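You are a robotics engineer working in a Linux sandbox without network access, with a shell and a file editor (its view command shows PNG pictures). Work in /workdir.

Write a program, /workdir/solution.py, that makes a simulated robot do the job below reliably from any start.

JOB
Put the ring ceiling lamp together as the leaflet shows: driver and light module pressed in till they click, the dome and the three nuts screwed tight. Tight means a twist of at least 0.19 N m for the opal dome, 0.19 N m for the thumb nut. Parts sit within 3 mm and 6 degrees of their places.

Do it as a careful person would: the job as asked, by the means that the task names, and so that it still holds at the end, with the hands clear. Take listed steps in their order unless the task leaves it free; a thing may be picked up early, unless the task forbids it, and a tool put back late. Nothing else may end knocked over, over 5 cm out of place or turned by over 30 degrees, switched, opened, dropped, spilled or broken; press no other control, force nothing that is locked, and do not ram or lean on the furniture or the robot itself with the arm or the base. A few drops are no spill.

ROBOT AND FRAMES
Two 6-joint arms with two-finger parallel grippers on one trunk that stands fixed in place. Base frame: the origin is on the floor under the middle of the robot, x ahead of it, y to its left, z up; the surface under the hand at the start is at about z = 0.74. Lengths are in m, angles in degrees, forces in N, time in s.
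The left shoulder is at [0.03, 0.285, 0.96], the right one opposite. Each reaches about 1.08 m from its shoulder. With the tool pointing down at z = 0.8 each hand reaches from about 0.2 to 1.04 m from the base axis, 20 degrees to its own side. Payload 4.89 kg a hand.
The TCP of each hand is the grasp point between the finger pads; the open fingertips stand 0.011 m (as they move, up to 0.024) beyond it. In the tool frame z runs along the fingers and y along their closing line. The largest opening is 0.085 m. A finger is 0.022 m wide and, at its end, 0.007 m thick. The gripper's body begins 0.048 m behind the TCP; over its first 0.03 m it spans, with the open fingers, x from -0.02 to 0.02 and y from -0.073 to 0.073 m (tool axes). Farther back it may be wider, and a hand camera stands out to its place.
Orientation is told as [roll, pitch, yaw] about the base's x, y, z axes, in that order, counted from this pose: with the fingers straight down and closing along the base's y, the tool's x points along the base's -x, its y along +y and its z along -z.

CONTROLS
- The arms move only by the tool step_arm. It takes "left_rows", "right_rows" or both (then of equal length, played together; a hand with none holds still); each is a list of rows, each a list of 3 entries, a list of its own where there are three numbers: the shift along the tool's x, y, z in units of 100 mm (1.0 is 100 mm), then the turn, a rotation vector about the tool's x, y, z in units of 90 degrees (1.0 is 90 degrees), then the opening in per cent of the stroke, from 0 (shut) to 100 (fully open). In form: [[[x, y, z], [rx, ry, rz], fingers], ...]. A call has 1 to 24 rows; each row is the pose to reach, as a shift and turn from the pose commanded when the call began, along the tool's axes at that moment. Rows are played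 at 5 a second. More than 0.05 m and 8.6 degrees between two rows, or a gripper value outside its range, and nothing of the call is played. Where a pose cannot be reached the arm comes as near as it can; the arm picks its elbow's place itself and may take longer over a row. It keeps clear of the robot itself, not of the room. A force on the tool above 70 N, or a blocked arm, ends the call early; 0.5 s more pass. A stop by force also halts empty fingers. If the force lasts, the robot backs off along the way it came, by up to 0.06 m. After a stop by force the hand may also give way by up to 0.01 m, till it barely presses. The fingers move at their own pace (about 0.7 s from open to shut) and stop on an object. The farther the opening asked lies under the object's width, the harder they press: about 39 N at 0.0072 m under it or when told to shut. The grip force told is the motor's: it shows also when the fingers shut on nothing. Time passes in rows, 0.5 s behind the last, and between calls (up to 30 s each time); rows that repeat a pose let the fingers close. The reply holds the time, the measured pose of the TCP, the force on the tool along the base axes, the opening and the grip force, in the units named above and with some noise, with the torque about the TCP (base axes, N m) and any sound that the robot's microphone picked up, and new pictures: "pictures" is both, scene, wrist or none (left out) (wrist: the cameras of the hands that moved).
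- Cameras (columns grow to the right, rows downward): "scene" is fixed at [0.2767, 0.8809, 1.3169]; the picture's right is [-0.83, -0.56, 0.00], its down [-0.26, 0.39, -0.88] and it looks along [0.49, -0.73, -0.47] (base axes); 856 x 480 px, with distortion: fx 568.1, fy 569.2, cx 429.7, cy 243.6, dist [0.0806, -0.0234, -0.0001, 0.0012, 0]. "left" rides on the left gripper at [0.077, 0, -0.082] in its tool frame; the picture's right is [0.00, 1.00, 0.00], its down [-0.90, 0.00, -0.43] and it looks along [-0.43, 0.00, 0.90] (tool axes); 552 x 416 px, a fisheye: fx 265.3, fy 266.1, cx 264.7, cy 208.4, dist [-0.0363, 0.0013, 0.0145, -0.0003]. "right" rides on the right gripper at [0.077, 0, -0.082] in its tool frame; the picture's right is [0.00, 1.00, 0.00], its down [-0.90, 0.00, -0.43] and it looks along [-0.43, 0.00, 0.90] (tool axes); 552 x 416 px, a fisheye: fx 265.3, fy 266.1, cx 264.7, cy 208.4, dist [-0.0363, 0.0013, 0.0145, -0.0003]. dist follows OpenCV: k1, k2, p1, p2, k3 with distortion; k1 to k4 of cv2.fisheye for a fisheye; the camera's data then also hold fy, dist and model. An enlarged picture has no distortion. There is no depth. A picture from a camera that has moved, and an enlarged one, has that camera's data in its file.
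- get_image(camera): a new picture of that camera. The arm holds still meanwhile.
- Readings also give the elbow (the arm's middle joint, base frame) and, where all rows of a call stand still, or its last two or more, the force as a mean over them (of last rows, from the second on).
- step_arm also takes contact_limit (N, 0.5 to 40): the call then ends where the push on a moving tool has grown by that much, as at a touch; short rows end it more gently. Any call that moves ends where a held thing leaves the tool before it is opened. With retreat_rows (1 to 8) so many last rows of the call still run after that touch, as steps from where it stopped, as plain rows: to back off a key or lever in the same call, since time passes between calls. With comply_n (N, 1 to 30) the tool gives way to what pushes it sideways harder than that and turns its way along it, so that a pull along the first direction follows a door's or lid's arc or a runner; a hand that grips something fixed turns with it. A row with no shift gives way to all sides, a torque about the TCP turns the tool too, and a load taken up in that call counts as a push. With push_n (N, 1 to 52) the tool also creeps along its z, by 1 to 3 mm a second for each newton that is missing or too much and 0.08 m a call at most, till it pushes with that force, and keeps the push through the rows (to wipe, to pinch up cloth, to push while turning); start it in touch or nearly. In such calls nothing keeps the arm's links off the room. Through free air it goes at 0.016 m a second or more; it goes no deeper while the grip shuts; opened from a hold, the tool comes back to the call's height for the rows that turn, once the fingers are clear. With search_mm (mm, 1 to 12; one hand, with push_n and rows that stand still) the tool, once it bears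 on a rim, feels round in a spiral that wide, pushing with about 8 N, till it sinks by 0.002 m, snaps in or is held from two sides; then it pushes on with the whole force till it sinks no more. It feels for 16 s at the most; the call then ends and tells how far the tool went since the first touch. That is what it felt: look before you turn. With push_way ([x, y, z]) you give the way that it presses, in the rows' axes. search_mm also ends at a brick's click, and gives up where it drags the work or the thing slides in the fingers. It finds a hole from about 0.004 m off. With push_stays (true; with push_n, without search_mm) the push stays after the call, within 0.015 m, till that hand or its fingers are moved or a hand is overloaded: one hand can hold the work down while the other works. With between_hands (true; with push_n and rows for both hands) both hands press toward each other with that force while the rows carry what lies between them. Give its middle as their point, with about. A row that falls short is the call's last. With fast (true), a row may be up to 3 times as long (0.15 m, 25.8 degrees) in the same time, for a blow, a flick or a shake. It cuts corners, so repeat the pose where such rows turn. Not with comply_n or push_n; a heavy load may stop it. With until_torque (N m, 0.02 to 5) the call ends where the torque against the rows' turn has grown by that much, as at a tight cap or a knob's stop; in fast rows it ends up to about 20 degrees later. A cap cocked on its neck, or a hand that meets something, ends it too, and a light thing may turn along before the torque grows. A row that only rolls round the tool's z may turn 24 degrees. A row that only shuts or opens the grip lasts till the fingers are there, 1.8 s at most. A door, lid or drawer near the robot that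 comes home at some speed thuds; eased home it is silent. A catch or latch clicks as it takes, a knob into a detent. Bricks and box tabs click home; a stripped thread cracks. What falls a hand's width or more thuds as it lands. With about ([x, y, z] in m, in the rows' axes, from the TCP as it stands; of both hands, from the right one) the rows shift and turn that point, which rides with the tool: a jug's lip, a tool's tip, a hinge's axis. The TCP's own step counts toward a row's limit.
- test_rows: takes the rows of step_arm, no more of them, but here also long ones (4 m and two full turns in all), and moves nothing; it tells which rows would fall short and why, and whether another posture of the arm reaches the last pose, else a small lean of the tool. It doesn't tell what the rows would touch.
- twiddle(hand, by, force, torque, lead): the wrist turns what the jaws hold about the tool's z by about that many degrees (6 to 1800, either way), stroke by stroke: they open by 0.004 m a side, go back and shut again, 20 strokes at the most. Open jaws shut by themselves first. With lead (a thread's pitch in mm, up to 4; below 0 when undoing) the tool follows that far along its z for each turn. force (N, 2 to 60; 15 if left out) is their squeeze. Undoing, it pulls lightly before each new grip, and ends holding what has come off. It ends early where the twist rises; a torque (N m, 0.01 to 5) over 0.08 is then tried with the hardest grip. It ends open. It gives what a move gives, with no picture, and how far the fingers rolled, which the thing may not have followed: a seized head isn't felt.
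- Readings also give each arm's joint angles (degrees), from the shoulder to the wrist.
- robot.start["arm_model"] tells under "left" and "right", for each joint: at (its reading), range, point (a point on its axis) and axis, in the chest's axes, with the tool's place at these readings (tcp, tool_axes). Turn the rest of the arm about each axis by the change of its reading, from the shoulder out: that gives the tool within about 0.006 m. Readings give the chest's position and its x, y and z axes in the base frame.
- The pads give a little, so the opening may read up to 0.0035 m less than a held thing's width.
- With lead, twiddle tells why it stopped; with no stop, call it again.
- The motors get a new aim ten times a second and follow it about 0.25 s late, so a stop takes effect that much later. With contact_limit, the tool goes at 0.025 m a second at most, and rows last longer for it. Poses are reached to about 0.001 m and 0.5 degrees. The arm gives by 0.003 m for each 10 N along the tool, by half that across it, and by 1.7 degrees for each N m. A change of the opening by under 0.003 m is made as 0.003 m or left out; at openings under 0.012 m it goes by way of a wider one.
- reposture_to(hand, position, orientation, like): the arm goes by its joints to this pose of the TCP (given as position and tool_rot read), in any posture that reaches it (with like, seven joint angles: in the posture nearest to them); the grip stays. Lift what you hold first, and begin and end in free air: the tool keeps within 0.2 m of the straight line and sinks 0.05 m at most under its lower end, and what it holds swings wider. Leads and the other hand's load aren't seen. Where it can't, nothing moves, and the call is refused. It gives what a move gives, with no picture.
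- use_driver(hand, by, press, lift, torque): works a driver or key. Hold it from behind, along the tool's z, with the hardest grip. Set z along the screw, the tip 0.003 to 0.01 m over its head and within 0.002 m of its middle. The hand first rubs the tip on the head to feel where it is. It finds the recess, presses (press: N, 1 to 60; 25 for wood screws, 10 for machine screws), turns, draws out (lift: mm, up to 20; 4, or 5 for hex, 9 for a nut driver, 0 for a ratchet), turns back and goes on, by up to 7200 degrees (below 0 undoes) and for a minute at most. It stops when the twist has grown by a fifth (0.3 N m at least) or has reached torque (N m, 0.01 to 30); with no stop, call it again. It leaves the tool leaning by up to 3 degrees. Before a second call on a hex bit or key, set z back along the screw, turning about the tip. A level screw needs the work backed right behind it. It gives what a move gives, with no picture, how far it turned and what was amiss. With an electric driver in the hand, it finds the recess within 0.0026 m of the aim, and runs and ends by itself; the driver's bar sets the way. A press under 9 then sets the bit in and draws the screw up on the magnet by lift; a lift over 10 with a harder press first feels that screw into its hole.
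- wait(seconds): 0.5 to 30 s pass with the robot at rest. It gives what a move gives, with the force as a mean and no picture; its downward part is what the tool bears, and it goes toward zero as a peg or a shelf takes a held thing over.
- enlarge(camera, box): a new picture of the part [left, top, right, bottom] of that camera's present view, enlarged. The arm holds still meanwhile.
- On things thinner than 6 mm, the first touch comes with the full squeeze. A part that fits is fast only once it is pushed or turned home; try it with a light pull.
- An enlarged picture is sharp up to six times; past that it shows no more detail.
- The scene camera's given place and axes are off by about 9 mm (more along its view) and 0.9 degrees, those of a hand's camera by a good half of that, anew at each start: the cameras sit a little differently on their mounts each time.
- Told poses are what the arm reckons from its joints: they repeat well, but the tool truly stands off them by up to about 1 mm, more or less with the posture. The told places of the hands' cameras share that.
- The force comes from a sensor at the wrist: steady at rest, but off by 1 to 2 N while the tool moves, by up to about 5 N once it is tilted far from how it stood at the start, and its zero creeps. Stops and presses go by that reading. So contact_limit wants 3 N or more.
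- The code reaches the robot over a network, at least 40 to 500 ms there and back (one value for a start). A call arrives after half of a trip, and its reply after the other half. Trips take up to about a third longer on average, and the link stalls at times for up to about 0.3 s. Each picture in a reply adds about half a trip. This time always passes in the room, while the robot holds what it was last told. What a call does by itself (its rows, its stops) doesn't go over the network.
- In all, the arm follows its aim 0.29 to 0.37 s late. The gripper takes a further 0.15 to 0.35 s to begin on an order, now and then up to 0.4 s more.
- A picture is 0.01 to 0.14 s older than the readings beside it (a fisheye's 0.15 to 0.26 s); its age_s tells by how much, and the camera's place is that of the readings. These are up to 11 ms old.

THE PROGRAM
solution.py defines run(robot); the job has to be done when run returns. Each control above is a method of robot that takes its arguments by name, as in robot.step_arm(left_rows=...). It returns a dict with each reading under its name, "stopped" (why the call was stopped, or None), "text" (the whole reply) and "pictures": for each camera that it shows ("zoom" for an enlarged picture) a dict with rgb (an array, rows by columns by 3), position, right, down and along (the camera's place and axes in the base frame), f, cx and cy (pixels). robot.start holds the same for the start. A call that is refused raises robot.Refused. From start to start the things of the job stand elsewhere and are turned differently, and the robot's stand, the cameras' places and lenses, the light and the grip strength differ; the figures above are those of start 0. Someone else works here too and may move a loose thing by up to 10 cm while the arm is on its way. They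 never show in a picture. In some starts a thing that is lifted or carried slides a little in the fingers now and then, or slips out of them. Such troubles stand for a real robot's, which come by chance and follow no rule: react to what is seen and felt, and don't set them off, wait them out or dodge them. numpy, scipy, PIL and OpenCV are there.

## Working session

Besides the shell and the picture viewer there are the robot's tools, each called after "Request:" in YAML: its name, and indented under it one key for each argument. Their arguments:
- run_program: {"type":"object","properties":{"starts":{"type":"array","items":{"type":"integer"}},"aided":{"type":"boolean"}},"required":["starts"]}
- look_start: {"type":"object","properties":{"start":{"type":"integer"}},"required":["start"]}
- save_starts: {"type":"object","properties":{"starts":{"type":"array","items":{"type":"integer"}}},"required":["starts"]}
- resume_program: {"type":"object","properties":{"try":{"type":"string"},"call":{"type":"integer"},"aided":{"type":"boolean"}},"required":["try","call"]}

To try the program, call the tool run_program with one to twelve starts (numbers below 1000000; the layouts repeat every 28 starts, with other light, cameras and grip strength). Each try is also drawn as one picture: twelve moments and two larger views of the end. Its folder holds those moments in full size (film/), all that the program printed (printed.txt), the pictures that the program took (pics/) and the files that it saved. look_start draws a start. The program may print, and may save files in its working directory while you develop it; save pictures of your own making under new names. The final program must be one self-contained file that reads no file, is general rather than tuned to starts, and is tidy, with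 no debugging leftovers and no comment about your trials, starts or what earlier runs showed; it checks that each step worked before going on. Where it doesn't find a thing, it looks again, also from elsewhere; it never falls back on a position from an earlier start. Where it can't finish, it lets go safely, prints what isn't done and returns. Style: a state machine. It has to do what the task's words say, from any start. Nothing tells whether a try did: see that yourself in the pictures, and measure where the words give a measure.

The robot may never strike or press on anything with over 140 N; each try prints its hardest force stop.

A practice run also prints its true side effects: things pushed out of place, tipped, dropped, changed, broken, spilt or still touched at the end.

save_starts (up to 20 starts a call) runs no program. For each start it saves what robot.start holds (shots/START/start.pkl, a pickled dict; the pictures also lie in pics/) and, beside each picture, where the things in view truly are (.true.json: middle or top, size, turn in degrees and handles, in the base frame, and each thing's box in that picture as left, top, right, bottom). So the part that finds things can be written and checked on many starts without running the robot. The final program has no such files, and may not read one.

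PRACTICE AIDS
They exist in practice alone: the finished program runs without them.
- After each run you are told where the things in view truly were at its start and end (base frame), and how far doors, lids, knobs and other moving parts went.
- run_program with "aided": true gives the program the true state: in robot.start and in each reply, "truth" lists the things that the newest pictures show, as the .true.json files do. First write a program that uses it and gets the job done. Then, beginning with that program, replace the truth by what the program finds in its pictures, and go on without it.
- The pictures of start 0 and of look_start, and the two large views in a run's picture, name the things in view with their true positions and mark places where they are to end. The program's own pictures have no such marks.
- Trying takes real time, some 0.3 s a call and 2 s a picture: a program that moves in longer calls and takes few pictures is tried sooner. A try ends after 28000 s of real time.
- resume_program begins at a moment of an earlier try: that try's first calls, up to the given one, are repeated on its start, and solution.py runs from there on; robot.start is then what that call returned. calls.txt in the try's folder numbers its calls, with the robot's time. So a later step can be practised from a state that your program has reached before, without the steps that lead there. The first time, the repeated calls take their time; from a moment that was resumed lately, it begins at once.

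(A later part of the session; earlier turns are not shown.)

```bash
cd /workdir && cat src/c_view.py src/d_find.py
```

```text
# ---------------------------------------------------------------------------------------------
# Pictures, and laying a shape over them
# ---------------------------------------------------------------------------------------------

def fingertip(opening):
    """How far the fingertips stand beyond the TCP."""
    return float(np.sqrt(0.0575 ** 2 - (opening / 2 - 0.0054) ** 2) - 0.0332)


def gripper_boxes(opening):
    """The gripper as boxes (lowest corner, highest corner) in the tool frame, fingers first."""
    tip, pad = fingertip(opening), opening / 2
    half = [((-0.011, pad, tip - 0.008), (0.011, pad + 0.008, tip)),
            ((-0.011, pad, tip - 0.038), (0.011, pad + 0.015, tip - 0.007)),
            ((-0.020, pad + 0.002, tip - 0.046), (0.020, pad + 0.017, tip - 0.036)),
            ((-0.020, 0.6 * pad, tip - 0.064), (0.020, pad + 0.034, tip - 0.044)),
            ((-0.020, 0.3 * pad, tip - 0.082), (0.020, 0.6 * pad + 0.051, tip - 0.064)),
            ((-0.020, 0.0, -0.105), (0.020, 0.074, tip - 0.082))]
    boxes = half + [((a[0], -b[1], a[2]), (b[0], -a[1], b[2])) for a, b in half]
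    return np.array(boxes + [((-0.020, -0.030, -0.105), (0.020, 0.030, -0.048)),
                             ((-0.057, -0.040, -0.160), (0.040, 0.040, -0.082)),
                             ((0.040, -0.016, -0.127), (0.104, 0.016, -0.081))])


def behind_boxes(points, eye, boxes):
    rays = (eye - points + 1e-12)[:, None]
    a, b = (boxes[:, 0] - points[:, None]) / rays, (boxes[:, 1] - points[:, None]) / rays
    return (np.maximum(np.minimum(a, b).max(2), 0) < np.minimum(np.maximum(a, b).min(2), 1)).any(1)


def behind_tubes(points, eye, tubes, grow):
    """Which points upright tubes (centre, inner and outer radius, foot, top) hide from the eye."""
    rays = eye - points + 1e-12
    hidden = np.zeros(len(points), bool)
    for centre, inner, outer, low, high in tubes:
        ends = (np.array([[low - grow], [high + grow]]) - points[:, 2]) / rays[:, 2]
        enter, leave = np.maximum(ends.min(0), 0), np.minimum(ends.max(0), 1)
        a = (points - centre + rays * enter[:, None])[:, :2]
        run = (rays * (leave - enter)[:, None])[:, :2]
        t = np.clip(-np.sum(a * run, 1) / (np.sum(run * run, 1) + 1e-18), 0, 1)
        nearest = np.linalg.norm(a + run * t[:, None], axis=1)
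        farthest = np.maximum(np.linalg.norm(a, axis=1), np.linalg.norm(a + run, axis=1))
        hidden |= (leave > enter) & (nearest < outer + grow) & (farthest > inner - grow)
    return hidden


def suits(grey, brass, hue, channel, sign):
    """How strongly these steps of brightness, yellowness and hue speak for an edge of the given kind."""
    plain = np.where(channel == BRASS, brass, grey)
    return np.where(channel == ANY, np.hypot(grey, 2.5 * hue), np.where(sign == 0, np.abs(plain), plain * sign))


class View:
    """A picture of a hand's camera, with the tool's pose and opening at that moment."""

    def __init__(self, picture, tool_position, opening, mount):
        axes = np.c_[picture["right"], picture["down"], picture["along"]]
        self.tool = Pose(tool_position, Rotation.from_matrix(axes @ CAMERA_AXES.T).as_matrix())
        self.camera = self.tool @ mount
        self.opening = opening
        self.focal = np.array([picture["f"], picture.get("fy", picture["f"])])
        self.centre = np.array([picture["cx"], picture["cy"]])
        self.fisheye = np.array(picture["dist"]) if picture.get("model") == "fisheye" else None
        self.rgb = np.asarray(picture["rgb"], np.float32)
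        self.size = np.array(self.rgb.shape[1::-1])
        grey = self.rgb.mean(2)
        logs = np.log(cv2.GaussianBlur(self.rgb, (0, 0), 0.7) + 25)
        self.channels = [np.log(grey + 25), (self.rgb[..., :2].mean(2) - self.rgb[..., 2]) / 100,
                         logs[..., :2].mean(2) - logs[..., 2]]
        self.cache = {}

    def project(self, points):
        local = self.camera.into(points)
        if self.fisheye is None:
            return local[..., :2] / np.maximum(local[..., 2:], 1e-3) * self.focal + self.centre
        off = np.linalg.norm(local[..., :2], axis=-1, keepdims=True) + 1e-12
        angle = np.arctan2(off, local[..., 2:])
        bent = angle * np.polyval(np.r_[self.fisheye[::-1], 1], angle ** 2)
        return local[..., :2] * bent / off * self.focal + self.centre

    def on_level(self, pixels, z):
        """Where the rays of these pixels meet the level z."""
        flat = (np.asarray(pixels, float) - self.centre) / self.focal
        if self.fisheye is not None:
            angle = bent = np.linalg.norm(flat, axis=-1, keepdims=True) + 1e-12
            for _ in range(8):
                angle = bent / np.polyval(np.r_[self.fisheye[::-1], 1], angle ** 2)
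            flat = flat * np.tan(np.minimum(angle, 1.5)) / bent
        rays = np.concatenate([flat, np.ones_like(flat[..., :1])], -1) @ self.camera.R.T
        return self.camera.p + rays * (z - self.camera.p[2]) / np.minimum(rays[..., 2:], -1e-6)

    def shows(self, points, others=()):
        """Which points lie in the picture, hidden neither by the gripper nor by other things."""
        pixels = self.project(points)
        seen = np.all((pixels > 4) & (pixels < self.size - 5), 1)
        seen &= unit(self.camera.into(points))[:, 2] > np.cos(np.radians(57))
        boxes = gripper_boxes(self.opening)[:-1] + np.array([[-0.001], [0.001]])
        seen &= ~behind_boxes(self.tool.into(points), self.tool.into(self.camera.p), boxes)
        for shape, pose in others:
            seen &= ~behind_tubes(pose.into(points), pose.into(self.camera.p), shape.tubes, 0.0008)
        return seen

    def edges(self, shape, pose, others=()):
        """The shape's visible edge points, their normals across the line of sight, and their kinds."""
        eye = pose.into(self.camera.p)
        rows = shape.edges(eye)
        rows = rows[~behind_tubes(rows[:, :3], eye, shape.blinds, -0.0004)]
        rows = rows[self.shows(pose.out(rows[:, :3]), others)]
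        normals = unit(np.cross(rows[:, 3:6], rows[:, :3] - eye))
        normals *= np.sign(np.sum(normals * rows[:, 6:9], 1))[:, None]
        return pose.out(rows[:, :3]), normals @ pose.R.T, rows[:, 9:]

    def slopes(self, pixels, kinds, blur):
        """How well each place along the rows of pixels (half a pixel apart) suits its kind of edge."""
        x, y = pixels[..., 0].astype(np.float32), pixels[..., 1].astype(np.float32)
        grey, brass, hue = (ndimage.gaussian_filter1d(
            cv2.remap(channel, x, y, cv2.INTER_LINEAR, borderMode=cv2.BORDER_REPLICATE),
            2 * blur, axis=1, order=1) * 5 * blur for channel in self.channels)
        return suits(grey, brass, hue, kinds[:, :1], kinds[:, 1:2])

    def gradients(self, blur):
        blur = round(2 * blur + 0.4) / 2
        if blur not in self.cache:
            smooth = [cv2.GaussianBlur(channel, (0, 0), blur) for channel in self.channels]
            self.cache[blur] = [np.dstack(np.gradient(channel)[::-1]) * np.float32(2.5 * blur) for channel in smooth]
        return self.cache[blur]

    def match(self, shape, pose, others, window):
        """Seeks the picture's edge within `window` of each of the shape's edge points.

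        Gives the points, their normals, how far along these the edges lie, the size of a pixel
        there, and whether an edge was found.
        """
        points, normals, kinds = self.edges(shape, pose, others)
        if not len(points):
            return points, normals, np.zeros(0), np.zeros(0), np.zeros(0, bool)
        pixel = 1e-4 / np.linalg.norm(self.project(points + 1e-4 * normals) - self.project(points), axis=1)
        span = np.maximum(window, 2 * pixel)
        reach = int(np.max(2 * span / pixel)) + 7
        offsets = np.arange(-reach, reach + 1) * pixel[:, None] / 2
        slope = self.slopes(self.project(points[:, None] + offsets[..., None] * normals[:, None]), kinds, 0.9)
        peaks = (slope >= np.roll(slope, 1, 1)) & (slope > np.roll(slope, -1, 1)) & (np.abs(offsets) < span[:, None])
        merit = np.where(peaks, np.maximum(slope, 0) * (1 - 0.7 * (offsets / span[:, None]) ** 2), 0)
        rows, best = np.arange(len(points)), np.clip(merit.argmax(1), 1, 2 * reach - 1)
        before, top, after = (slope[rows, best + k] for k in (-1, 0, 1))
        shift = offsets[rows, best] + pixel * (before - after) / np.minimum(4 * (before - 2 * top + after), -1e-9)
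        return points, normals, shift, pixel, merit[rows, best] > 0.035


def robust_weights(shift, pixel, found, window):
    noise = np.hypot(0.35 * pixel, 0.00008)
    return found / noise ** 2 / (1 + (shift / np.maximum(2 * noise, window / 2.5)) ** 2) ** 2


class Fit:
    """A shape's pose as the pictures show it, and the share of its edges that lie where they should."""

    def __init__(self, shape, pose, share, count, spread):
        self.shape, self.pose, self.share, self.count, self.spread = shape, pose, share, count, spread


def fit(views, shape, pose, play, others=(), frame=None, windows=(0.003, 0.002, 0.0015, 0.001, 0.0007)):
    """Moves the shape until its edges lie on those of the pictures.

    `play` tells how far it may be from `pose`: three shifts and three turns along the axes of `frame`.
    """
    frame = np.eye(3) if frame is None else frame
    stiffness = 1 / np.r_[play[:3], np.radians(play[3:])] ** 2
    moved = np.zeros(6)
    for window in windows:
        matches = [view.match(shape, pose, others, window) for view in views]
        points, normals, shift, pixel, found = (np.concatenate(column) for column in zip(*matches))
        levers = np.c_[normals @ frame, np.cross(points - pose.p, normals) @ frame]
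        step = np.zeros(6)
        for _ in range(4):
            weights = robust_weights(shift - levers @ step, pixel, found, window) / 8
            normal = levers.T @ (levers * weights[:, None]) + np.diag(stiffness)
            step = np.linalg.solve(normal, levers.T @ (weights * shift) - stiffness * moved)
        moved += step
        pose = Pose(pose.p + frame @ step[:3], turn(np.degrees(frame @ step[3:])) @ pose.R)
    good = found & (np.abs(shift - levers @ step) < np.maximum(0.9 * pixel, 0.0004))
    return Fit(shape, pose, good.sum() / max(len(good), 12), len(good), np.sqrt(np.diag(np.linalg.inv(normal))))


def agreement(view, shape, pose, shifts, others=(), keyed=False, blur=0.0012):
    """For each shift of the shape, how well the picture's edges follow its own, from 0 to 1."""
    points, normals, kinds = view.edges(shape, pose, others)
    if keyed:
        points, normals, kinds = (column[kinds[:, 2] > 0] for column in (points, normals, kinds))
    if len(points) < 6:
        return np.zeros(len(shifts))
    pixels = view.project(points + shifts[:, None]).astype(np.float32)
    across = view.project(points + 1e-4 * normals) - view.project(points)
    gradients = view.gradients(np.clip(blur * 1e4 * np.median(np.linalg.norm(across, axis=1)), 0.8, 6))
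    grey, brass, hue = (np.sum(cv2.remap(gradient, pixels, None, cv2.INTER_LINEAR) * unit(across), -1)
                        for gradient in gradients)
    return np.clip(suits(grey, brass, hue, kinds[:, 0], kinds[:, 1]) / 0.3, -0.3, 1).mean(1)


def sweep(view, shape, poses, shifts, others=(), blur=0.0012):
    """Of all the poses, each shifted in all these ways, the one that suits the picture best."""
    scores = np.array([agreement(view, shape, pose, shifts, others, blur=blur) for pose in poses])
    pose, shift = np.unravel_index(scores.argmax(), scores.shape)
    return poses[pose].shifted(shifts[shift])


def best_turn(view, shape, pose, others=()):
    """The shape turned about its axis so that its keyed edges suit the picture best."""
    def best_of(poses, blur):
        return max(poses, key=lambda turned: agreement(view, shape, turned, np.zeros((1, 3)), others, True, blur)[0])

    pose = best_of([pose.turned(angle * UP) for angle in np.arange(0.0, shape.period, 2.0)], 0.0015)
    return best_of([pose.turned(angle * UP) for angle in np.arange(-2.0, 2.1, 0.5)], 0.001)


def spot(view, shape, pose, reach, others=(), turned=True, rise=0.0003):
    """The fit of a shape that stands within `reach` of the pose, maybe `turned` in any way about its axis."""
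    if shape.wheel:
        if reach > 0.02:
            pose, reach = sweep(view, shape, [pose], lattice(reach, 0.003), others, 0.003), 0.006
        pose = sweep(view, shape, [pose], lattice(reach, 0.0012), others)
        pose = best_turn(view, shape, pose, others) if turned else pose
    else:
        angles = np.arange(0.0, max(shape.period * turned, 1.0), 7.5)
        pose = sweep(view, shape, [pose.turned(angle * UP) for angle in angles], lattice(reach, 0.0012), others)
    return fit([view], shape, pose, [0.003, 0.003, rise, 300 * rise, 300 * rise, 3.0], others)


def spot_held(view, shape, held):
    """The fit of a gripped part, which may have slid between the pads or tipped about their line."""
    tool = view.tool
    play, windows = [0.002, 0.001, 0.002, 1.0, 1.5, 1.5], (0.003, 0.002, 0.0015, 0.001, 0.0007)
    if shape.wheel:
        play, windows = [0.002, 0.002, 0.006, 3.0, 3.0, 1.5], (0.005, 0.004) + windows
    fits = [fit([view], shape, tool @ held, play, frame=tool.R, windows=windows)]
    if fits[0].share < 0.7:
        pads = tool.out([0.0, 0.0, fingertip(view.opening) - 0.005])
        angles = np.arange(-21.0, 22.0, 1.5 if shape.wheel else 3.0)
        poses = [(tool @ held).turned(angle * tool.R[:, 1], pads) for angle in angles]
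        pose = sweep(view, shape, poses, lattice(0.012, 0.0012, tool.R.T[::2]))
        fits.append(fit([view], shape, pose, play, frame=tool.R, windows=windows))
    return max(fits, key=lambda found: found.share)


def calibrate(views, shape, pose, mount):
    """Finds where the camera sits on the hand, from views of one thing taken with the hand turned differently.

    Gives the camera's pose in the tool frame and the thing's fit.
    """
    stiffness = 1 / np.r_[[0.006] * 3, np.radians([0.8] * 3), 0.02, 0.02, 0.002, np.radians([0.1, 0.1, 5.0])] ** 2
    poses = [sweep(view, shape, [pose], lattice(0.016, 0.0012)) for view in views]
    poses = [fit([view], shape, seen, [0.006] * 3 + [1, 1, 3]).pose for view, seen in zip(views, poses)]
    moved = np.zeros(12)
    for window in (0.001, 0.002, 0.001, 0.0007):
        rows = []
        for view, seen in zip(views, poses):
            points, normals, shift, pixel, found = view.match(shape, seen, (), min(window, 0.001))
            own = seen.into(points)
            rows.append((own, view.camera.into(points + normals * shift[:, None]), normals @ view.camera.R, pixel,
                         robust_weights(shift, pixel, found, 0.001)))
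        for _ in range(4):
            normal, pull = np.diag(stiffness), -stiffness * moved
            for view, (own, edge, normals, pixel, weights) in zip(views, rows):
                camera = view.tool @ mount
                points, outward = pose.out(own), normals @ camera.R.T
                shift = np.sum((edge - camera.into(points)) * normals, 1)
                levers = np.c_[-normals, -np.cross(edge, normals), outward, np.cross(points - pose.p, outward)]
                normal = normal + levers.T @ (levers * weights[:, None]) / 8
                pull = pull + levers.T @ (weights * shift) / 8
            step = np.linalg.solve(normal, pull)
            moved += step
            mount = mount @ Pose(step[:3], turn(np.degrees(step[3:6])))
            pose = Pose(pose.p + step[6:9], turn(np.degrees(step[9:])) @ pose.R)
        poses = [pose] * len(views)
        for view in views:
            view.camera = view.tool @ mount
    return mount, fit(views, shape, pose, [0.001] * 3 + [0.01, 0.01, 1], windows=(0.001, 0.0007))


# ---------------------------------------------------------------------------------------------
# Finding things on the table
# ---------------------------------------------------------------------------------------------

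CELL = 0.0025
GRID = np.dstack(np.meshgrid(np.arange(0.2, 1.3, CELL), np.arange(-0.8, 0.9, CELL), [0.0], indexing="ij"))


def cells_of(points):
    """The grid's (column, row) of these points, as OpenCV draws them."""
    return ((np.asarray(points)[..., :2] - GRID[0, 0, :2]) / CELL)[..., ::-1]


def hull_mask(points):
    hull = cv2.convexHull(np.round(16 * cells_of(points)).astype(np.int32))
    return cv2.fillConvexPoly(np.zeros(GRID.shape[:2], np.uint8), hull, 1, shift=4) > 0


def ring_mean(mask, inner, outer):
    """For each cell, the mask's mean over a ring around it."""
    line_up = np.arange(-int(outer / CELL), int(outer / CELL) + 1) * CELL
    radius = np.hypot(line_up[:, None], line_up)
    kernel = ((radius >= inner) & (radius <= outer)).astype(np.float32)
    return cv2.filter2D(mask.astype(np.float32), -1, kernel / kernel.sum(), borderType=cv2.BORDER_CONSTANT)


class Thing:
    """A part on the table. Its shape and turn are a guess until a close look has made them `sure`."""

    def __init__(self, shape, pose, quality, sure=False):
        self.shape, self.pose, self.quality, self.sure = shape, pose, quality, sure
        self.failed_looks = 0

    def __iter__(self):
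        return iter((self.shape, self.pose))

    def may_be(self, shape):
        if self.sure or self.shape.wheel or shape.wheel:
            return self.shape is shape
        return self.shape.colour == shape.colour

    def is_at(self, other):
        """Whether this sighting and the other are of the same thing."""
        if self.shape.wheel or other.shape.wheel:
            return self.shape is other.shape
        return self.shape.colour == other.shape.colour and apart(self.pose.p, other.pose.p) < 0.015 + self.shape.radius


class Chart:
    """A picture as a map of the table: which cells are in sight, and which dark, brass, white or bare."""

    def __init__(self, view, table):
        self.view, self.table, self.level = view, table, table + 0.012
        coarse = np.dstack(np.meshgrid(np.arange(1.5, view.size[0], 4), np.arange(1.5, view.size[1], 4)))
        clear = view.shows(view.on_level(coarse, self.level).reshape(-1, 3)).reshape(coarse.shape[:2])
        clear = cv2.resize(ndimage.binary_erosion(clear).astype(np.float32), tuple(view.size.tolist()))
        logs = np.log(cv2.GaussianBlur(view.rgb, (0, 0), 0.9) + 8)
        grey, hue = logs.mean(2), logs[..., :2].mean(2) - logs[..., 2]
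        grey -= np.percentile(grey[clear > 0.5], 70)
        hue -= np.percentile(hue[(clear > 0.5) & (np.abs(grey) < 0.25)], 62)
        pixels = view.project(GRID + self.level * UP).astype(np.float32)
        clear, grey, hue = (cv2.remap(image, pixels, None, cv2.INTER_LINEAR) for image in (clear, grey, hue))
        self.seen = clear > 0.5
        self.brass = self.seen & (hue > 0.3)
        self.dark = self.seen & (grey < -0.62) & ~self.brass
        plain = self.seen & ~self.dark & ~self.brass & (hue > -0.032)
        grey -= ring_mean(grey * plain, 0.0, 0.06) / np.maximum(ring_mean(plain, 0.0, 0.06), 0.05)
        self.bare = plain & (grey < 0.17)
        self.white = self.seen & ~(self.dark | self.brass | self.bare)
        self.open = ndimage.binary_opening(self.bare, iterations=3)
        wide = ndimage.binary_erosion(self.bare, iterations=6)
        self.top = hull_mask(GRID[wide]) if wide.any() else wide

    def cast(self, points, z=None):
        """The points as the camera sees them against the level z, which is the chart's own if left out."""
        eye = self.view.camera.p
        return eye + (points - eye) * ((z or self.level) - eye[2]) / (points[..., 2:] - eye[2])

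    def shadow(self, shape, pose, count=None):
        """The cells that the thing's tubes cover."""
        mask = np.zeros(GRID.shape[:2], bool)
        for centre, inner, outer, low, high in shape.tubes[:count]:
            ends = [self.cast(pose.out(centre + lathe([(inner, z)], 24))) for z in (low, high)]
            hole = hull_mask(ends[0]) & hull_mask(ends[1]) if inner > 0.03 else False
            body = hull_mask(self.cast(pose.out(centre + lathe([(outer, low), (outer, high)], 24))))
            mask |= body & np.logical_not(hole)
        return mask

    def lacks(self, thing):
        """Whether the table is plainly bare where the thing should be."""
        radius = thing.shape.radius - 0.006 if thing.shape.wheel else 0.004
        cells = cells_of(self.cast(thing.pose.out(lathe([(radius, thing.shape.face)], 24))))
        filled = ndimage.binary_dilation(~self.bare, iterations=3 if thing.sure else 7)
        return np.mean(ndimage.map_coordinates(~filled, cells.T[::-1], order=0)) > 0.4

    def wheel(self, shape, free):
        """The canopy, the plate or a ring, if the free cells show it."""
        eye = self.view.camera.p
        radius = shape.radius * (eye[2] - self.level) / (eye[2] - self.table - shape.face)

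        def share(mask, inner, outer):
            return ring_mean(mask & free, inner, outer) / np.maximum(ring_mean(self.seen & free, inner, outer), 0.6)

        rim = share(~self.bare & self.seen, radius - 0.009, radius - 0.003)
        around = share(self.bare, radius + 0.016, radius + 0.024)
        if shape is PLATE:
            inside = np.minimum(share(self.dark, 0.045, 0.075), 3 * share(self.brass, 0.0, 0.035))
        elif shape is CANOPY:
            inside = share(~self.bare & self.seen, 0.0, 0.075) - 8 * share(self.brass, 0.0, 0.05)
        else:
            inside = share(self.bare, radius - 0.05, radius - 0.03) + 0.25
        dark = share(self.dark, radius - 0.012, radius)
        score = np.minimum(np.minimum(rim, inside), np.minimum(around + 0.3, dark + 0.45)) + 0.3 * (rim + around + dark)
        if np.max(score * self.top) < 1.35:
            return []
        best = np.unravel_index(np.argmax(score * self.top), score.shape)
        place = self.cast(GRID[best] + self.level * UP, self.table + shape.face) - shape.face * UP
        return [Thing(shape, Pose(place), score[best] - np.linalg.norm(place - eye))]

    def blobs(self, shapes, free):
        """The small things among the free cells, each with the shape whose outline suits it best."""
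        sheet = ring_mean(ring_mean(self.open, 0.0, 0.042) < 0.02, 0.0, 0.046) > 1e-4
        free = free & self.top
        spotted = self.brass & (ring_mean(self.white, 0.0, 0.02) > 0.3)
        white = ndimage.binary_fill_holes(ndimage.binary_closing((self.white | spotted) & free, iterations=2))
        white = ndimage.binary_opening(white, iterations=3) & free
        joined = ndimage.binary_dilation(white & sheet, iterations=2)
        white &= ~sheet
        things = []
        for colour, mask in ((GREY, white), (BRASS, self.brass & free & ~white)):
            labels, count = ndimage.label(mask)
            for label in range(1, count + 1):
                blob = labels == label
                if not (0.0006, 0.00015)[colour] < blob.sum() * CELL ** 2 < 0.008:
                    continue
                border = ndimage.binary_dilation(blob, iterations=5) & ~ndimage.binary_dilation(blob, iterations=2)
                if self.bare[border].mean() > 0.5 and self.open[border].mean() > 0.25:
                    guesses = [self.outline(shape, angle, blob) for shape in shapes if shape.colour == colour
                               for angle in (range(0, 180, 15) if shape is DRIVER else [0])]
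                    for thing in sorted(guesses, key=lambda guess: guess.quality)[-1:]:
                        thing.quality -= 0.5 * joined[blob].any()
                        things.append(thing)
        return things

    def outline(self, shape, angle, blob):
        """The shape put where the blob is; its quality tells how well the two cover each other."""
        middle = GRID[blob].mean(0)
        pose = Pose(middle + self.table * UP, spin(angle))
        for _ in range(2):
            mask = hull_mask(self.cast(pose.out(shape.cloud)))
            pose = pose.shifted(middle - GRID[mask].mean(0)) if mask.any() else pose
        mask = hull_mask(self.cast(pose.out(shape.cloud)))
        spotted = shape.colour == GREY and self.brass[blob].any()
        cover = np.sum(mask & blob) / np.sum(mask | blob) - 2.5 * np.sum(blob & ~mask) / np.sum(blob)
        cover -= 0.3 * (spotted != (shape is MODULE))
        return Thing(shape, pose, cover - np.linalg.norm(pose.p - self.view.camera.p))

    def things(self, shapes, known=()):
        """The things of these shapes that the chart shows, besides the known ones."""
        free = np.ones(GRID.shape[:2], bool)
        for shape, pose in known:
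            free &= ~ndimage.binary_dilation(self.shadow(shape, pose), iterations=2)
        wheels = [thing for shape in shapes if shape.wheel for thing in self.wheel(shape, free)]
        for shape, pose in wheels:
            free &= ~ndimage.binary_dilation(self.shadow(shape, pose, 1), iterations=3)
        return wheels + self.blobs([shape for shape in shapes if not shape.wheel], free)
```

```bash
cd /workdir && cat src/e_hand.py src/f_bench.py
```

```text
# ---------------------------------------------------------------------------------------------
# A hand
# ---------------------------------------------------------------------------------------------

STROKE = 0.085      # the fingers' largest opening
ROLL = 162.0        # how far the wrist may roll either way


def tool_pose(p, yaw, lean=(0.0, 0.0, 0.0)):
    """The tool's pose with the fingers down, turned by `yaw` and then leant by a rotation vector."""
    return Pose(p, turn(lean) @ spin(yaw) @ DOWN)


def gripper_points(opening):
    """Points on the gripper's skin in the tool frame, and how much room to spare each one needs."""
    points, spare = [], []
    for index, (low, high) in enumerate(gripper_boxes(opening)):
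        box = np.array(list(itertools.product(*(np.linspace(a, b, int((b - a) / 0.012) + 2)
                                                for a, b in zip(low, high)))))
        skin = box[np.any((box == low) | (box == high), 1)]
        points.append(skin)
        spare.append(np.full(len(skin), 0.006 * (index >= 12)))
    return np.vstack(points), np.concatenate(spare)


class Stopped(Exception):
    """A move through free air ended early."""


class Hand:
    """One arm with its gripper and camera."""

    def __init__(self, robot, name):
        self.robot, self.name = robot, name
        self.side = 1 if name == "left" else -1
        self.shoulder = np.add(robot.start["chest position"], robot.start["arm_model"][name]["point"][0])
        self.mount = Pose(CAMERA_AT, CAMERA_AXES)
        self.calibrated = False
        self.parked = False
        self.reply = robot.start
        self.aim = self.pose
        self.asked = STROKE
        self.resting = True

    def reading(self, what):
        return np.array(self.reply[self.name + "_" + what])

    @property
    def pose(self):
        angles = Rotation.from_euler("xyz", self.reading("tool_rot"), degrees=True)
        return Pose(self.reading("position"), angles.as_matrix() @ DOWN)

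    @property
    def opening(self):
        return float(self.reading("opening"))

    def posture(self, pose):
        """The arm's bearing at this pose of the tool, and its joints from the hand to the forearm's end."""
        last = pose.p - 0.242 * pose.R[:, 2] - self.shoulder
        out = bearing(last) + self.side * np.degrees(np.arcsin(0.127 / max(np.hypot(*last[:2]), 0.13)))
        middle = last - 0.1 * unit(np.cross(pose.R[:, 2], heading(out + 90)))
        return out, np.array([last, middle, (middle @ heading(out)) * heading(out) + middle[2] * UP])

    def stretch(self, pose):
        """The distance from the shoulder to the forearm's end."""
        return float(np.linalg.norm(self.posture(pose)[1][2]))

    def roll(self, pose):
        """How far the wrist is rolled from its middle at this pose."""
        return wrap(Pose(R=pose.R @ DOWN).yaw - self.posture(pose)[0])

    def reaches(self, pose, stretch=0.806):
        return 0.3 < self.stretch(pose) < stretch and abs(self.roll(pose)) < ROLL

    def body(self, pose, skin):
        """Points of the gripper and the wrist at this pose, and the room that each one needs."""
        joints = self.posture(pose)[1]
        joints = np.vstack([joints, np.outer([0.9, 0.8, 0.7], joints[2])]) + self.shoulder
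        return np.vstack([pose.out(skin[0]), joints]), np.r_[skin[1], np.full(len(joints), 0.065)]

    def facing(self, point, lean, aside=0.0):
        """The tool at this point with its camera on the robot's side, or turned `aside`, and leaning outward."""
        out = bearing(point - self.shoulder)
        return tool_pose(point, out + aside, -lean * heading(out + 90))

    def viewpoint(self, point, height, aside=0.0, least_lean=0, ahead=0.015):
        """A pose within reach from which the camera looks down on the point, the TCP this high above it."""
        for lean in range(least_lean, 61, 5):
            pose = self.facing(point, lean, aside)
            pose = pose.shifted(-pose.R @ [ahead, 0.0, height / np.cos(np.radians(lean))])
            pose = pose.at_height(point[2] + height)
            if self.reaches(pose, 0.8):
                break
        return pose

    def path(self, start, end, step, turn_step=8.0):
        """Poses from one to the other, with the wrist rolled the way round that its joint allows."""
        leans = [lean_of(-pose.R[:, 2]) for pose in (start, end)]
        yaws = [self.roll(pose) + self.posture(pose)[0] for pose in (start, end)]
        angle = np.hypot(yaws[1] - yaws[0], np.linalg.norm(leans[1] - leans[0]))
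        count = int(np.ceil(max(np.linalg.norm(end.p - start.p) / step, angle / turn_step, 1)))
        return [tool_pose(*(a + (b - a) * t for a, b in ((start.p, end.p), yaws, leans)))
                for t in np.arange(1, count + 1) / count]

    def play(self, poses, **options):
        """Moves through the poses; tells whether all of them were played."""
        self.resting = self.parked = False
        for first in range(0, len(poses), 20):
            chunk = poses[first:first + 20]
            rows = [[(10 * self.aim.into(pose.p)).tolist(), (turn_of(self.aim.R.T @ pose.R) / 90).tolist(),
                     100 * self.asked / STROKE] for pose in chunk]
            self.reply = self.robot.step_arm(**{self.name + "_rows": rows}, **options)
            self.aim = chunk[-1].at_height(self.pose.p[2]) if "push_n" in options else chunk[-1]
            if self.reply["stopped"]:
                self.aim = self.pose
                return False
        return True

    def go(self, *targets, step=0.04, **options):
        """Moves along straight lines, easing in and out."""
        poses, start = [], self.aim
        for target in targets:
            poses += self.path(start, target, step)
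            start = target
        if np.linalg.norm(poses[0].p - self.aim.p) > 0.012:
            poses = self.path(self.aim, poses[0], step / 2, 90.0) + poses[1:]
            before = poses[-2] if len(poses) > 1 else self.aim
            poses = poses[:-1] + self.path(before, poses[-1], step / 3, 90.0)
        done = self.play(poses, **options)
        if done and self.strays(0.0012, 0.7) and np.linalg.norm(self.reading("force")) < 8:
            self.rest()
            if self.strays(0.0012, 0.7):
                self.aim = self.pose
        return done

    def move(self, *targets, step=0.04):
        if not self.go(*targets, step=step):
            raise Stopped

    def strays(self, distance, angle, target=None):
        target = target or self.aim
        return (np.linalg.norm(self.pose.p - target.p) > distance
                or np.linalg.norm(turn_of(target.R @ self.pose.R.T)) > angle)

    def corrected(self, target):
        """The aim that takes the tool from where it truly stands to the target."""
        return Pose(self.aim.p + target.p - self.pose.p, target.R @ self.pose.R.T @ self.aim.R)

    def settle(self, target):
        """Brings the tool as near to the target as the joints' friction lets it come."""
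        for _ in range(3):
            if apart(self.pose.p, target.p) < 0.0003 and not self.strays(0.001, 0.4, target):
                break
            self.play(self.path(self.aim, self.corrected(target), 0.01))

    def fingers(self, opening):
        self.asked = float(np.clip(opening, 0.0, STROKE))
        self.play([self.aim] * 2)

    def holds(self, width):
        return self.asked == 0 and -0.0045 < self.opening - width < 0.004

    def rest(self):
        self.reply = self.robot.wait(seconds=0.5)
        self.resting = True

    def view(self, points=None):
        """A picture from the hand's camera: the whole of it, or enlarged around the points."""
        if not self.resting:
            self.rest()
        if points is None:
            picture = self.robot.get_image(camera=self.name)["pictures"][self.name]
        else:
            whole = View(self.robot.start["pictures"][self.name], MIDDLE, STROKE, self.mount)
            whole.camera = self.pose @ self.mount
            pixels = whole.project(points)
            low, high = np.clip([pixels.min(0), pixels.max(0)], 0, whole.size - 1)
            half = min(max(np.max(high - low) / 2, 45), 170)
            middle = np.clip((low + high) / 2, half, whole.size - 1 - half)
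            box = np.round(np.r_[middle - half, middle + half]).astype(int).tolist()
            picture = self.robot.enlarge(camera=self.name, box=box)["pictures"]["zoom"]
        return View(picture, self.pose.p, self.opening, self.mount)



# ---------------------------------------------------------------------------------------------
# What is known of the table, and where a hand has room on it
# ---------------------------------------------------------------------------------------------

TRAVEL = 0.17       # the TCP's height above the table on its way, with what it holds clear of the studs
FAR_STUD = 0.885    # how far from the left shoulder a stud may stand


class Grasp:
    """How a hand takes a thing. From a `final` grasp the thing can go straight into the lamp."""

    def __init__(self, hand, pose, width, final):
        self.hand, self.pose, self.width, self.final = hand, pose, width, final
        self.opening = min(width + 0.018, STROKE)


class Bench:
    """The table's height, the cells known to be its top, the lamp and the loose things."""

    def __init__(self, shoulder):
        self.shoulder = shoulder
        self.table = 0.74
        self.top = np.zeros(GRID.shape[:2], bool)
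        self.beyond = np.zeros(GRID.shape[:2])
        self.lamp = None
        self.things = []

    def others(self, thing=None, sure=False):
        return [other for other in self.things + [self.lamp]
                if other not in (None, thing) and (other.sure or not sure)]

    def note(self, view, shapes):
        """Takes in a whole picture: which things are gone and which are new."""
        chart = Chart(view, self.table)
        self.things = [thing for thing in self.things if not chart.lacks(thing)]
        for new in chart.things(shapes, self.others(sure=True)):
            same = [thing for thing in self.things if new.is_at(thing)]
            if all(not thing.sure and thing.quality < new.quality for thing in same):
                new.failed_looks = max([thing.failed_looks for thing in same], default=0)
                self.things = [thing for thing in self.things if thing not in same] + [new]
        self.top |= chart.open
        top = self.top.copy()
        for thing in self.others():
            if thing.quality > -0.2:
                top |= hull_mask(thing.pose.out(thing.shape.bounds(0.004)))
        top = ndimage.binary_fill_holes(ndimage.binary_closing(top, iterations=6))
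        self.beyond = CELL * (ndimage.distance_transform_edt(~top) - ndimage.distance_transform_edt(top))

    def candidates(self, shape):
        """The things that may be of this shape, the likeliest first."""
        return sorted((thing for thing in self.things if thing.may_be(shape) and thing.failed_looks < 2),
                      key=lambda thing: thing.failed_looks - thing.sure - thing.quality - 0.4 * (thing.shape is shape))

    def gaps(self, points, without):
        """How far each point is from the nearest thing; all that is not the table's top counts as a steep bank."""
        beyond = ndimage.map_coordinates(self.beyond, cells_of(points).T[::-1], order=0, mode="nearest")
        gaps = 0.5 * (points[:, 2] - self.table) - 0.87 * beyond
        for thing in self.others(without):
            local = thing.pose.into(points)
            near = np.hypot(local[:, 0], local[:, 1]) < thing.shape.radius + 0.09
            near &= local[:, 2] < thing.shape.height + 0.09
            for centre, inner, outer, _, high in thing.shape.tubes if near.any() else ():
                off = np.hypot(local[near, 0] - centre[0], local[near, 1] - centre[1])
                gap = np.maximum(np.maximum(off - outer, inner - off), local[near, 2] - high)
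                gaps[near] = np.minimum(gaps[near], gap - 0.004 * (not thing.sure))
        return gaps

    def clearance(self, hand, pose, skin, without):
        """The least room that the hand has at this pose; less than none where it is out of reach."""
        if not (hand.reaches(pose) and hand.reaches(pose.at_height(self.table + TRAVEL))):
            return -np.inf
        points, spare = hand.body(pose, skin)
        if np.min(points[:, 2] - spare) < self.table + 0.001:
            return -np.inf
        return float(np.min(self.gaps(points, without) - spare))

    def grasp(self, hand, thing, pose, final, lean=0, least=0.003):
        """The roomiest grasp of the thing at this pose with the tool leaning so far, if there is one."""
        shape, skins, best, least_cost = thing.shape, {}, None, np.inf
        tips = shape.tips if final else min(shape.tips, 0.008) + 0.01 * np.sin(np.radians(lean))
        for (place, yaw, width), tilt in itertools.product(shape.grips(final), {lean, -lean}):
            yaw += pose.yaw
            tool = tool_pose(pose.out(place) + (tips + 0.004 * np.cos(np.radians(lean))) * UP, yaw, tilt * heading(yaw + 90))
            grasp = Grasp(hand, tool.shifted(-tool.R[:, 2] * (fingertip(width) - 0.004)), width, final)
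            if width not in skins:
                skins[width] = gripper_points(grasp.opening)
            room = self.clearance(hand, grasp.pose, skins[width], thing)
            cost = abs(hand.roll(grasp.pose)) / 180 - min(room, 0.016) / 0.008 + 3 * hand.stretch(grasp.pose)
            if room > least and cost < least_cost:
                best, least_cost = grasp, cost
        return best

    def plan(self, hands, thing, final):
        """A final grasp if one is asked for and can be had, else the most upright one of either hand."""
        tries = [(hands[0], True, 0)] * final + [(hand, False, lean) for lean in range(0, 51, 5) for hand in hands]
        for least, (hand, last, lean) in itertools.product((0.004, 0.001), tries):
            grasp = self.grasp(hand, thing, thing.pose, last, lean, least)
            if grasp:
                return grasp
        return None

    def lamp_shift(self):
        """How the lamp has to be drawn to bring all its studs within reach."""
        excess = max(apart(stud, self.shoulder) for stud in self.lamp.pose.out(STUDS)) - FAR_STUD
        return (excess + 0.005) * (excess > 0) * heading(bearing(self.shoulder - self.lamp.pose.p))

    def in_the_way(self, shape):
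        """The things in the lamp's path, and those that no hand could take from under this next part."""
        shift, found = self.lamp_shift(), []
        for thing in self.things:
            off = min(apart(thing.pose.p, self.lamp.pose.p + shift * t) for t in (0.0, 0.5, 1.0))
            blocks = shift.any() and off < min(apart(thing.pose.p, self.lamp.pose.p), CANOPY.radius + thing.shape.radius + 0.015)
            shaded = isinstance(shape, Ring) and not thing.shape.wheel and off < shape.radius + 0.04
            if (blocks or shaded) and thing.failed_looks < 2:
                found.append(thing)
        return found

    def lying_on(self, plate):
        return [thing for thing in self.things if thing is not plate and thing.failed_looks < 2
                and apart(thing.pose.p, plate.pose.p) < plate.shape.radius + thing.shape.radius + 0.01 * (not thing.sure)]

    def free_place(self, thing, hand, left, held):
        """The tool's pose that stands the held thing on a free place, where the left hand can take it well."""
        places = GRID[::8, ::8].reshape(-1, 3) + self.table * UP
        places = places[np.linalg.norm((places - self.shoulder)[:, :2], axis=1) < 0.85 + 0.06 * isinstance(thing.shape, Ring)]
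        room = self.gaps(places + 0.003 * UP, thing) - thing.shape.radius
        for middle in (self.lamp.pose.p, self.lamp.pose.p + self.lamp_shift()):
            room = np.minimum(room, np.linalg.norm(places - middle, axis=1) - thing.shape.radius - 0.15)
        now = hand.pose @ held
        costs = np.linalg.norm((places - now.p)[:, :2], axis=1) + 5 * np.maximum(0.05 - room, 0)
        skin = gripper_points(min(hand.opening + 0.016, STROKE))
        for index in np.argsort(costs):
            pose = Pose(places[index], spin(now.yaw))
            tool = pose @ held.inverse()
            if room[index] > 0.02 and self.clearance(hand, tool, skin, thing) > 0.006:
                if self.grasp(left, thing, pose, True, least=0.008):
                    return tool
        return None
```

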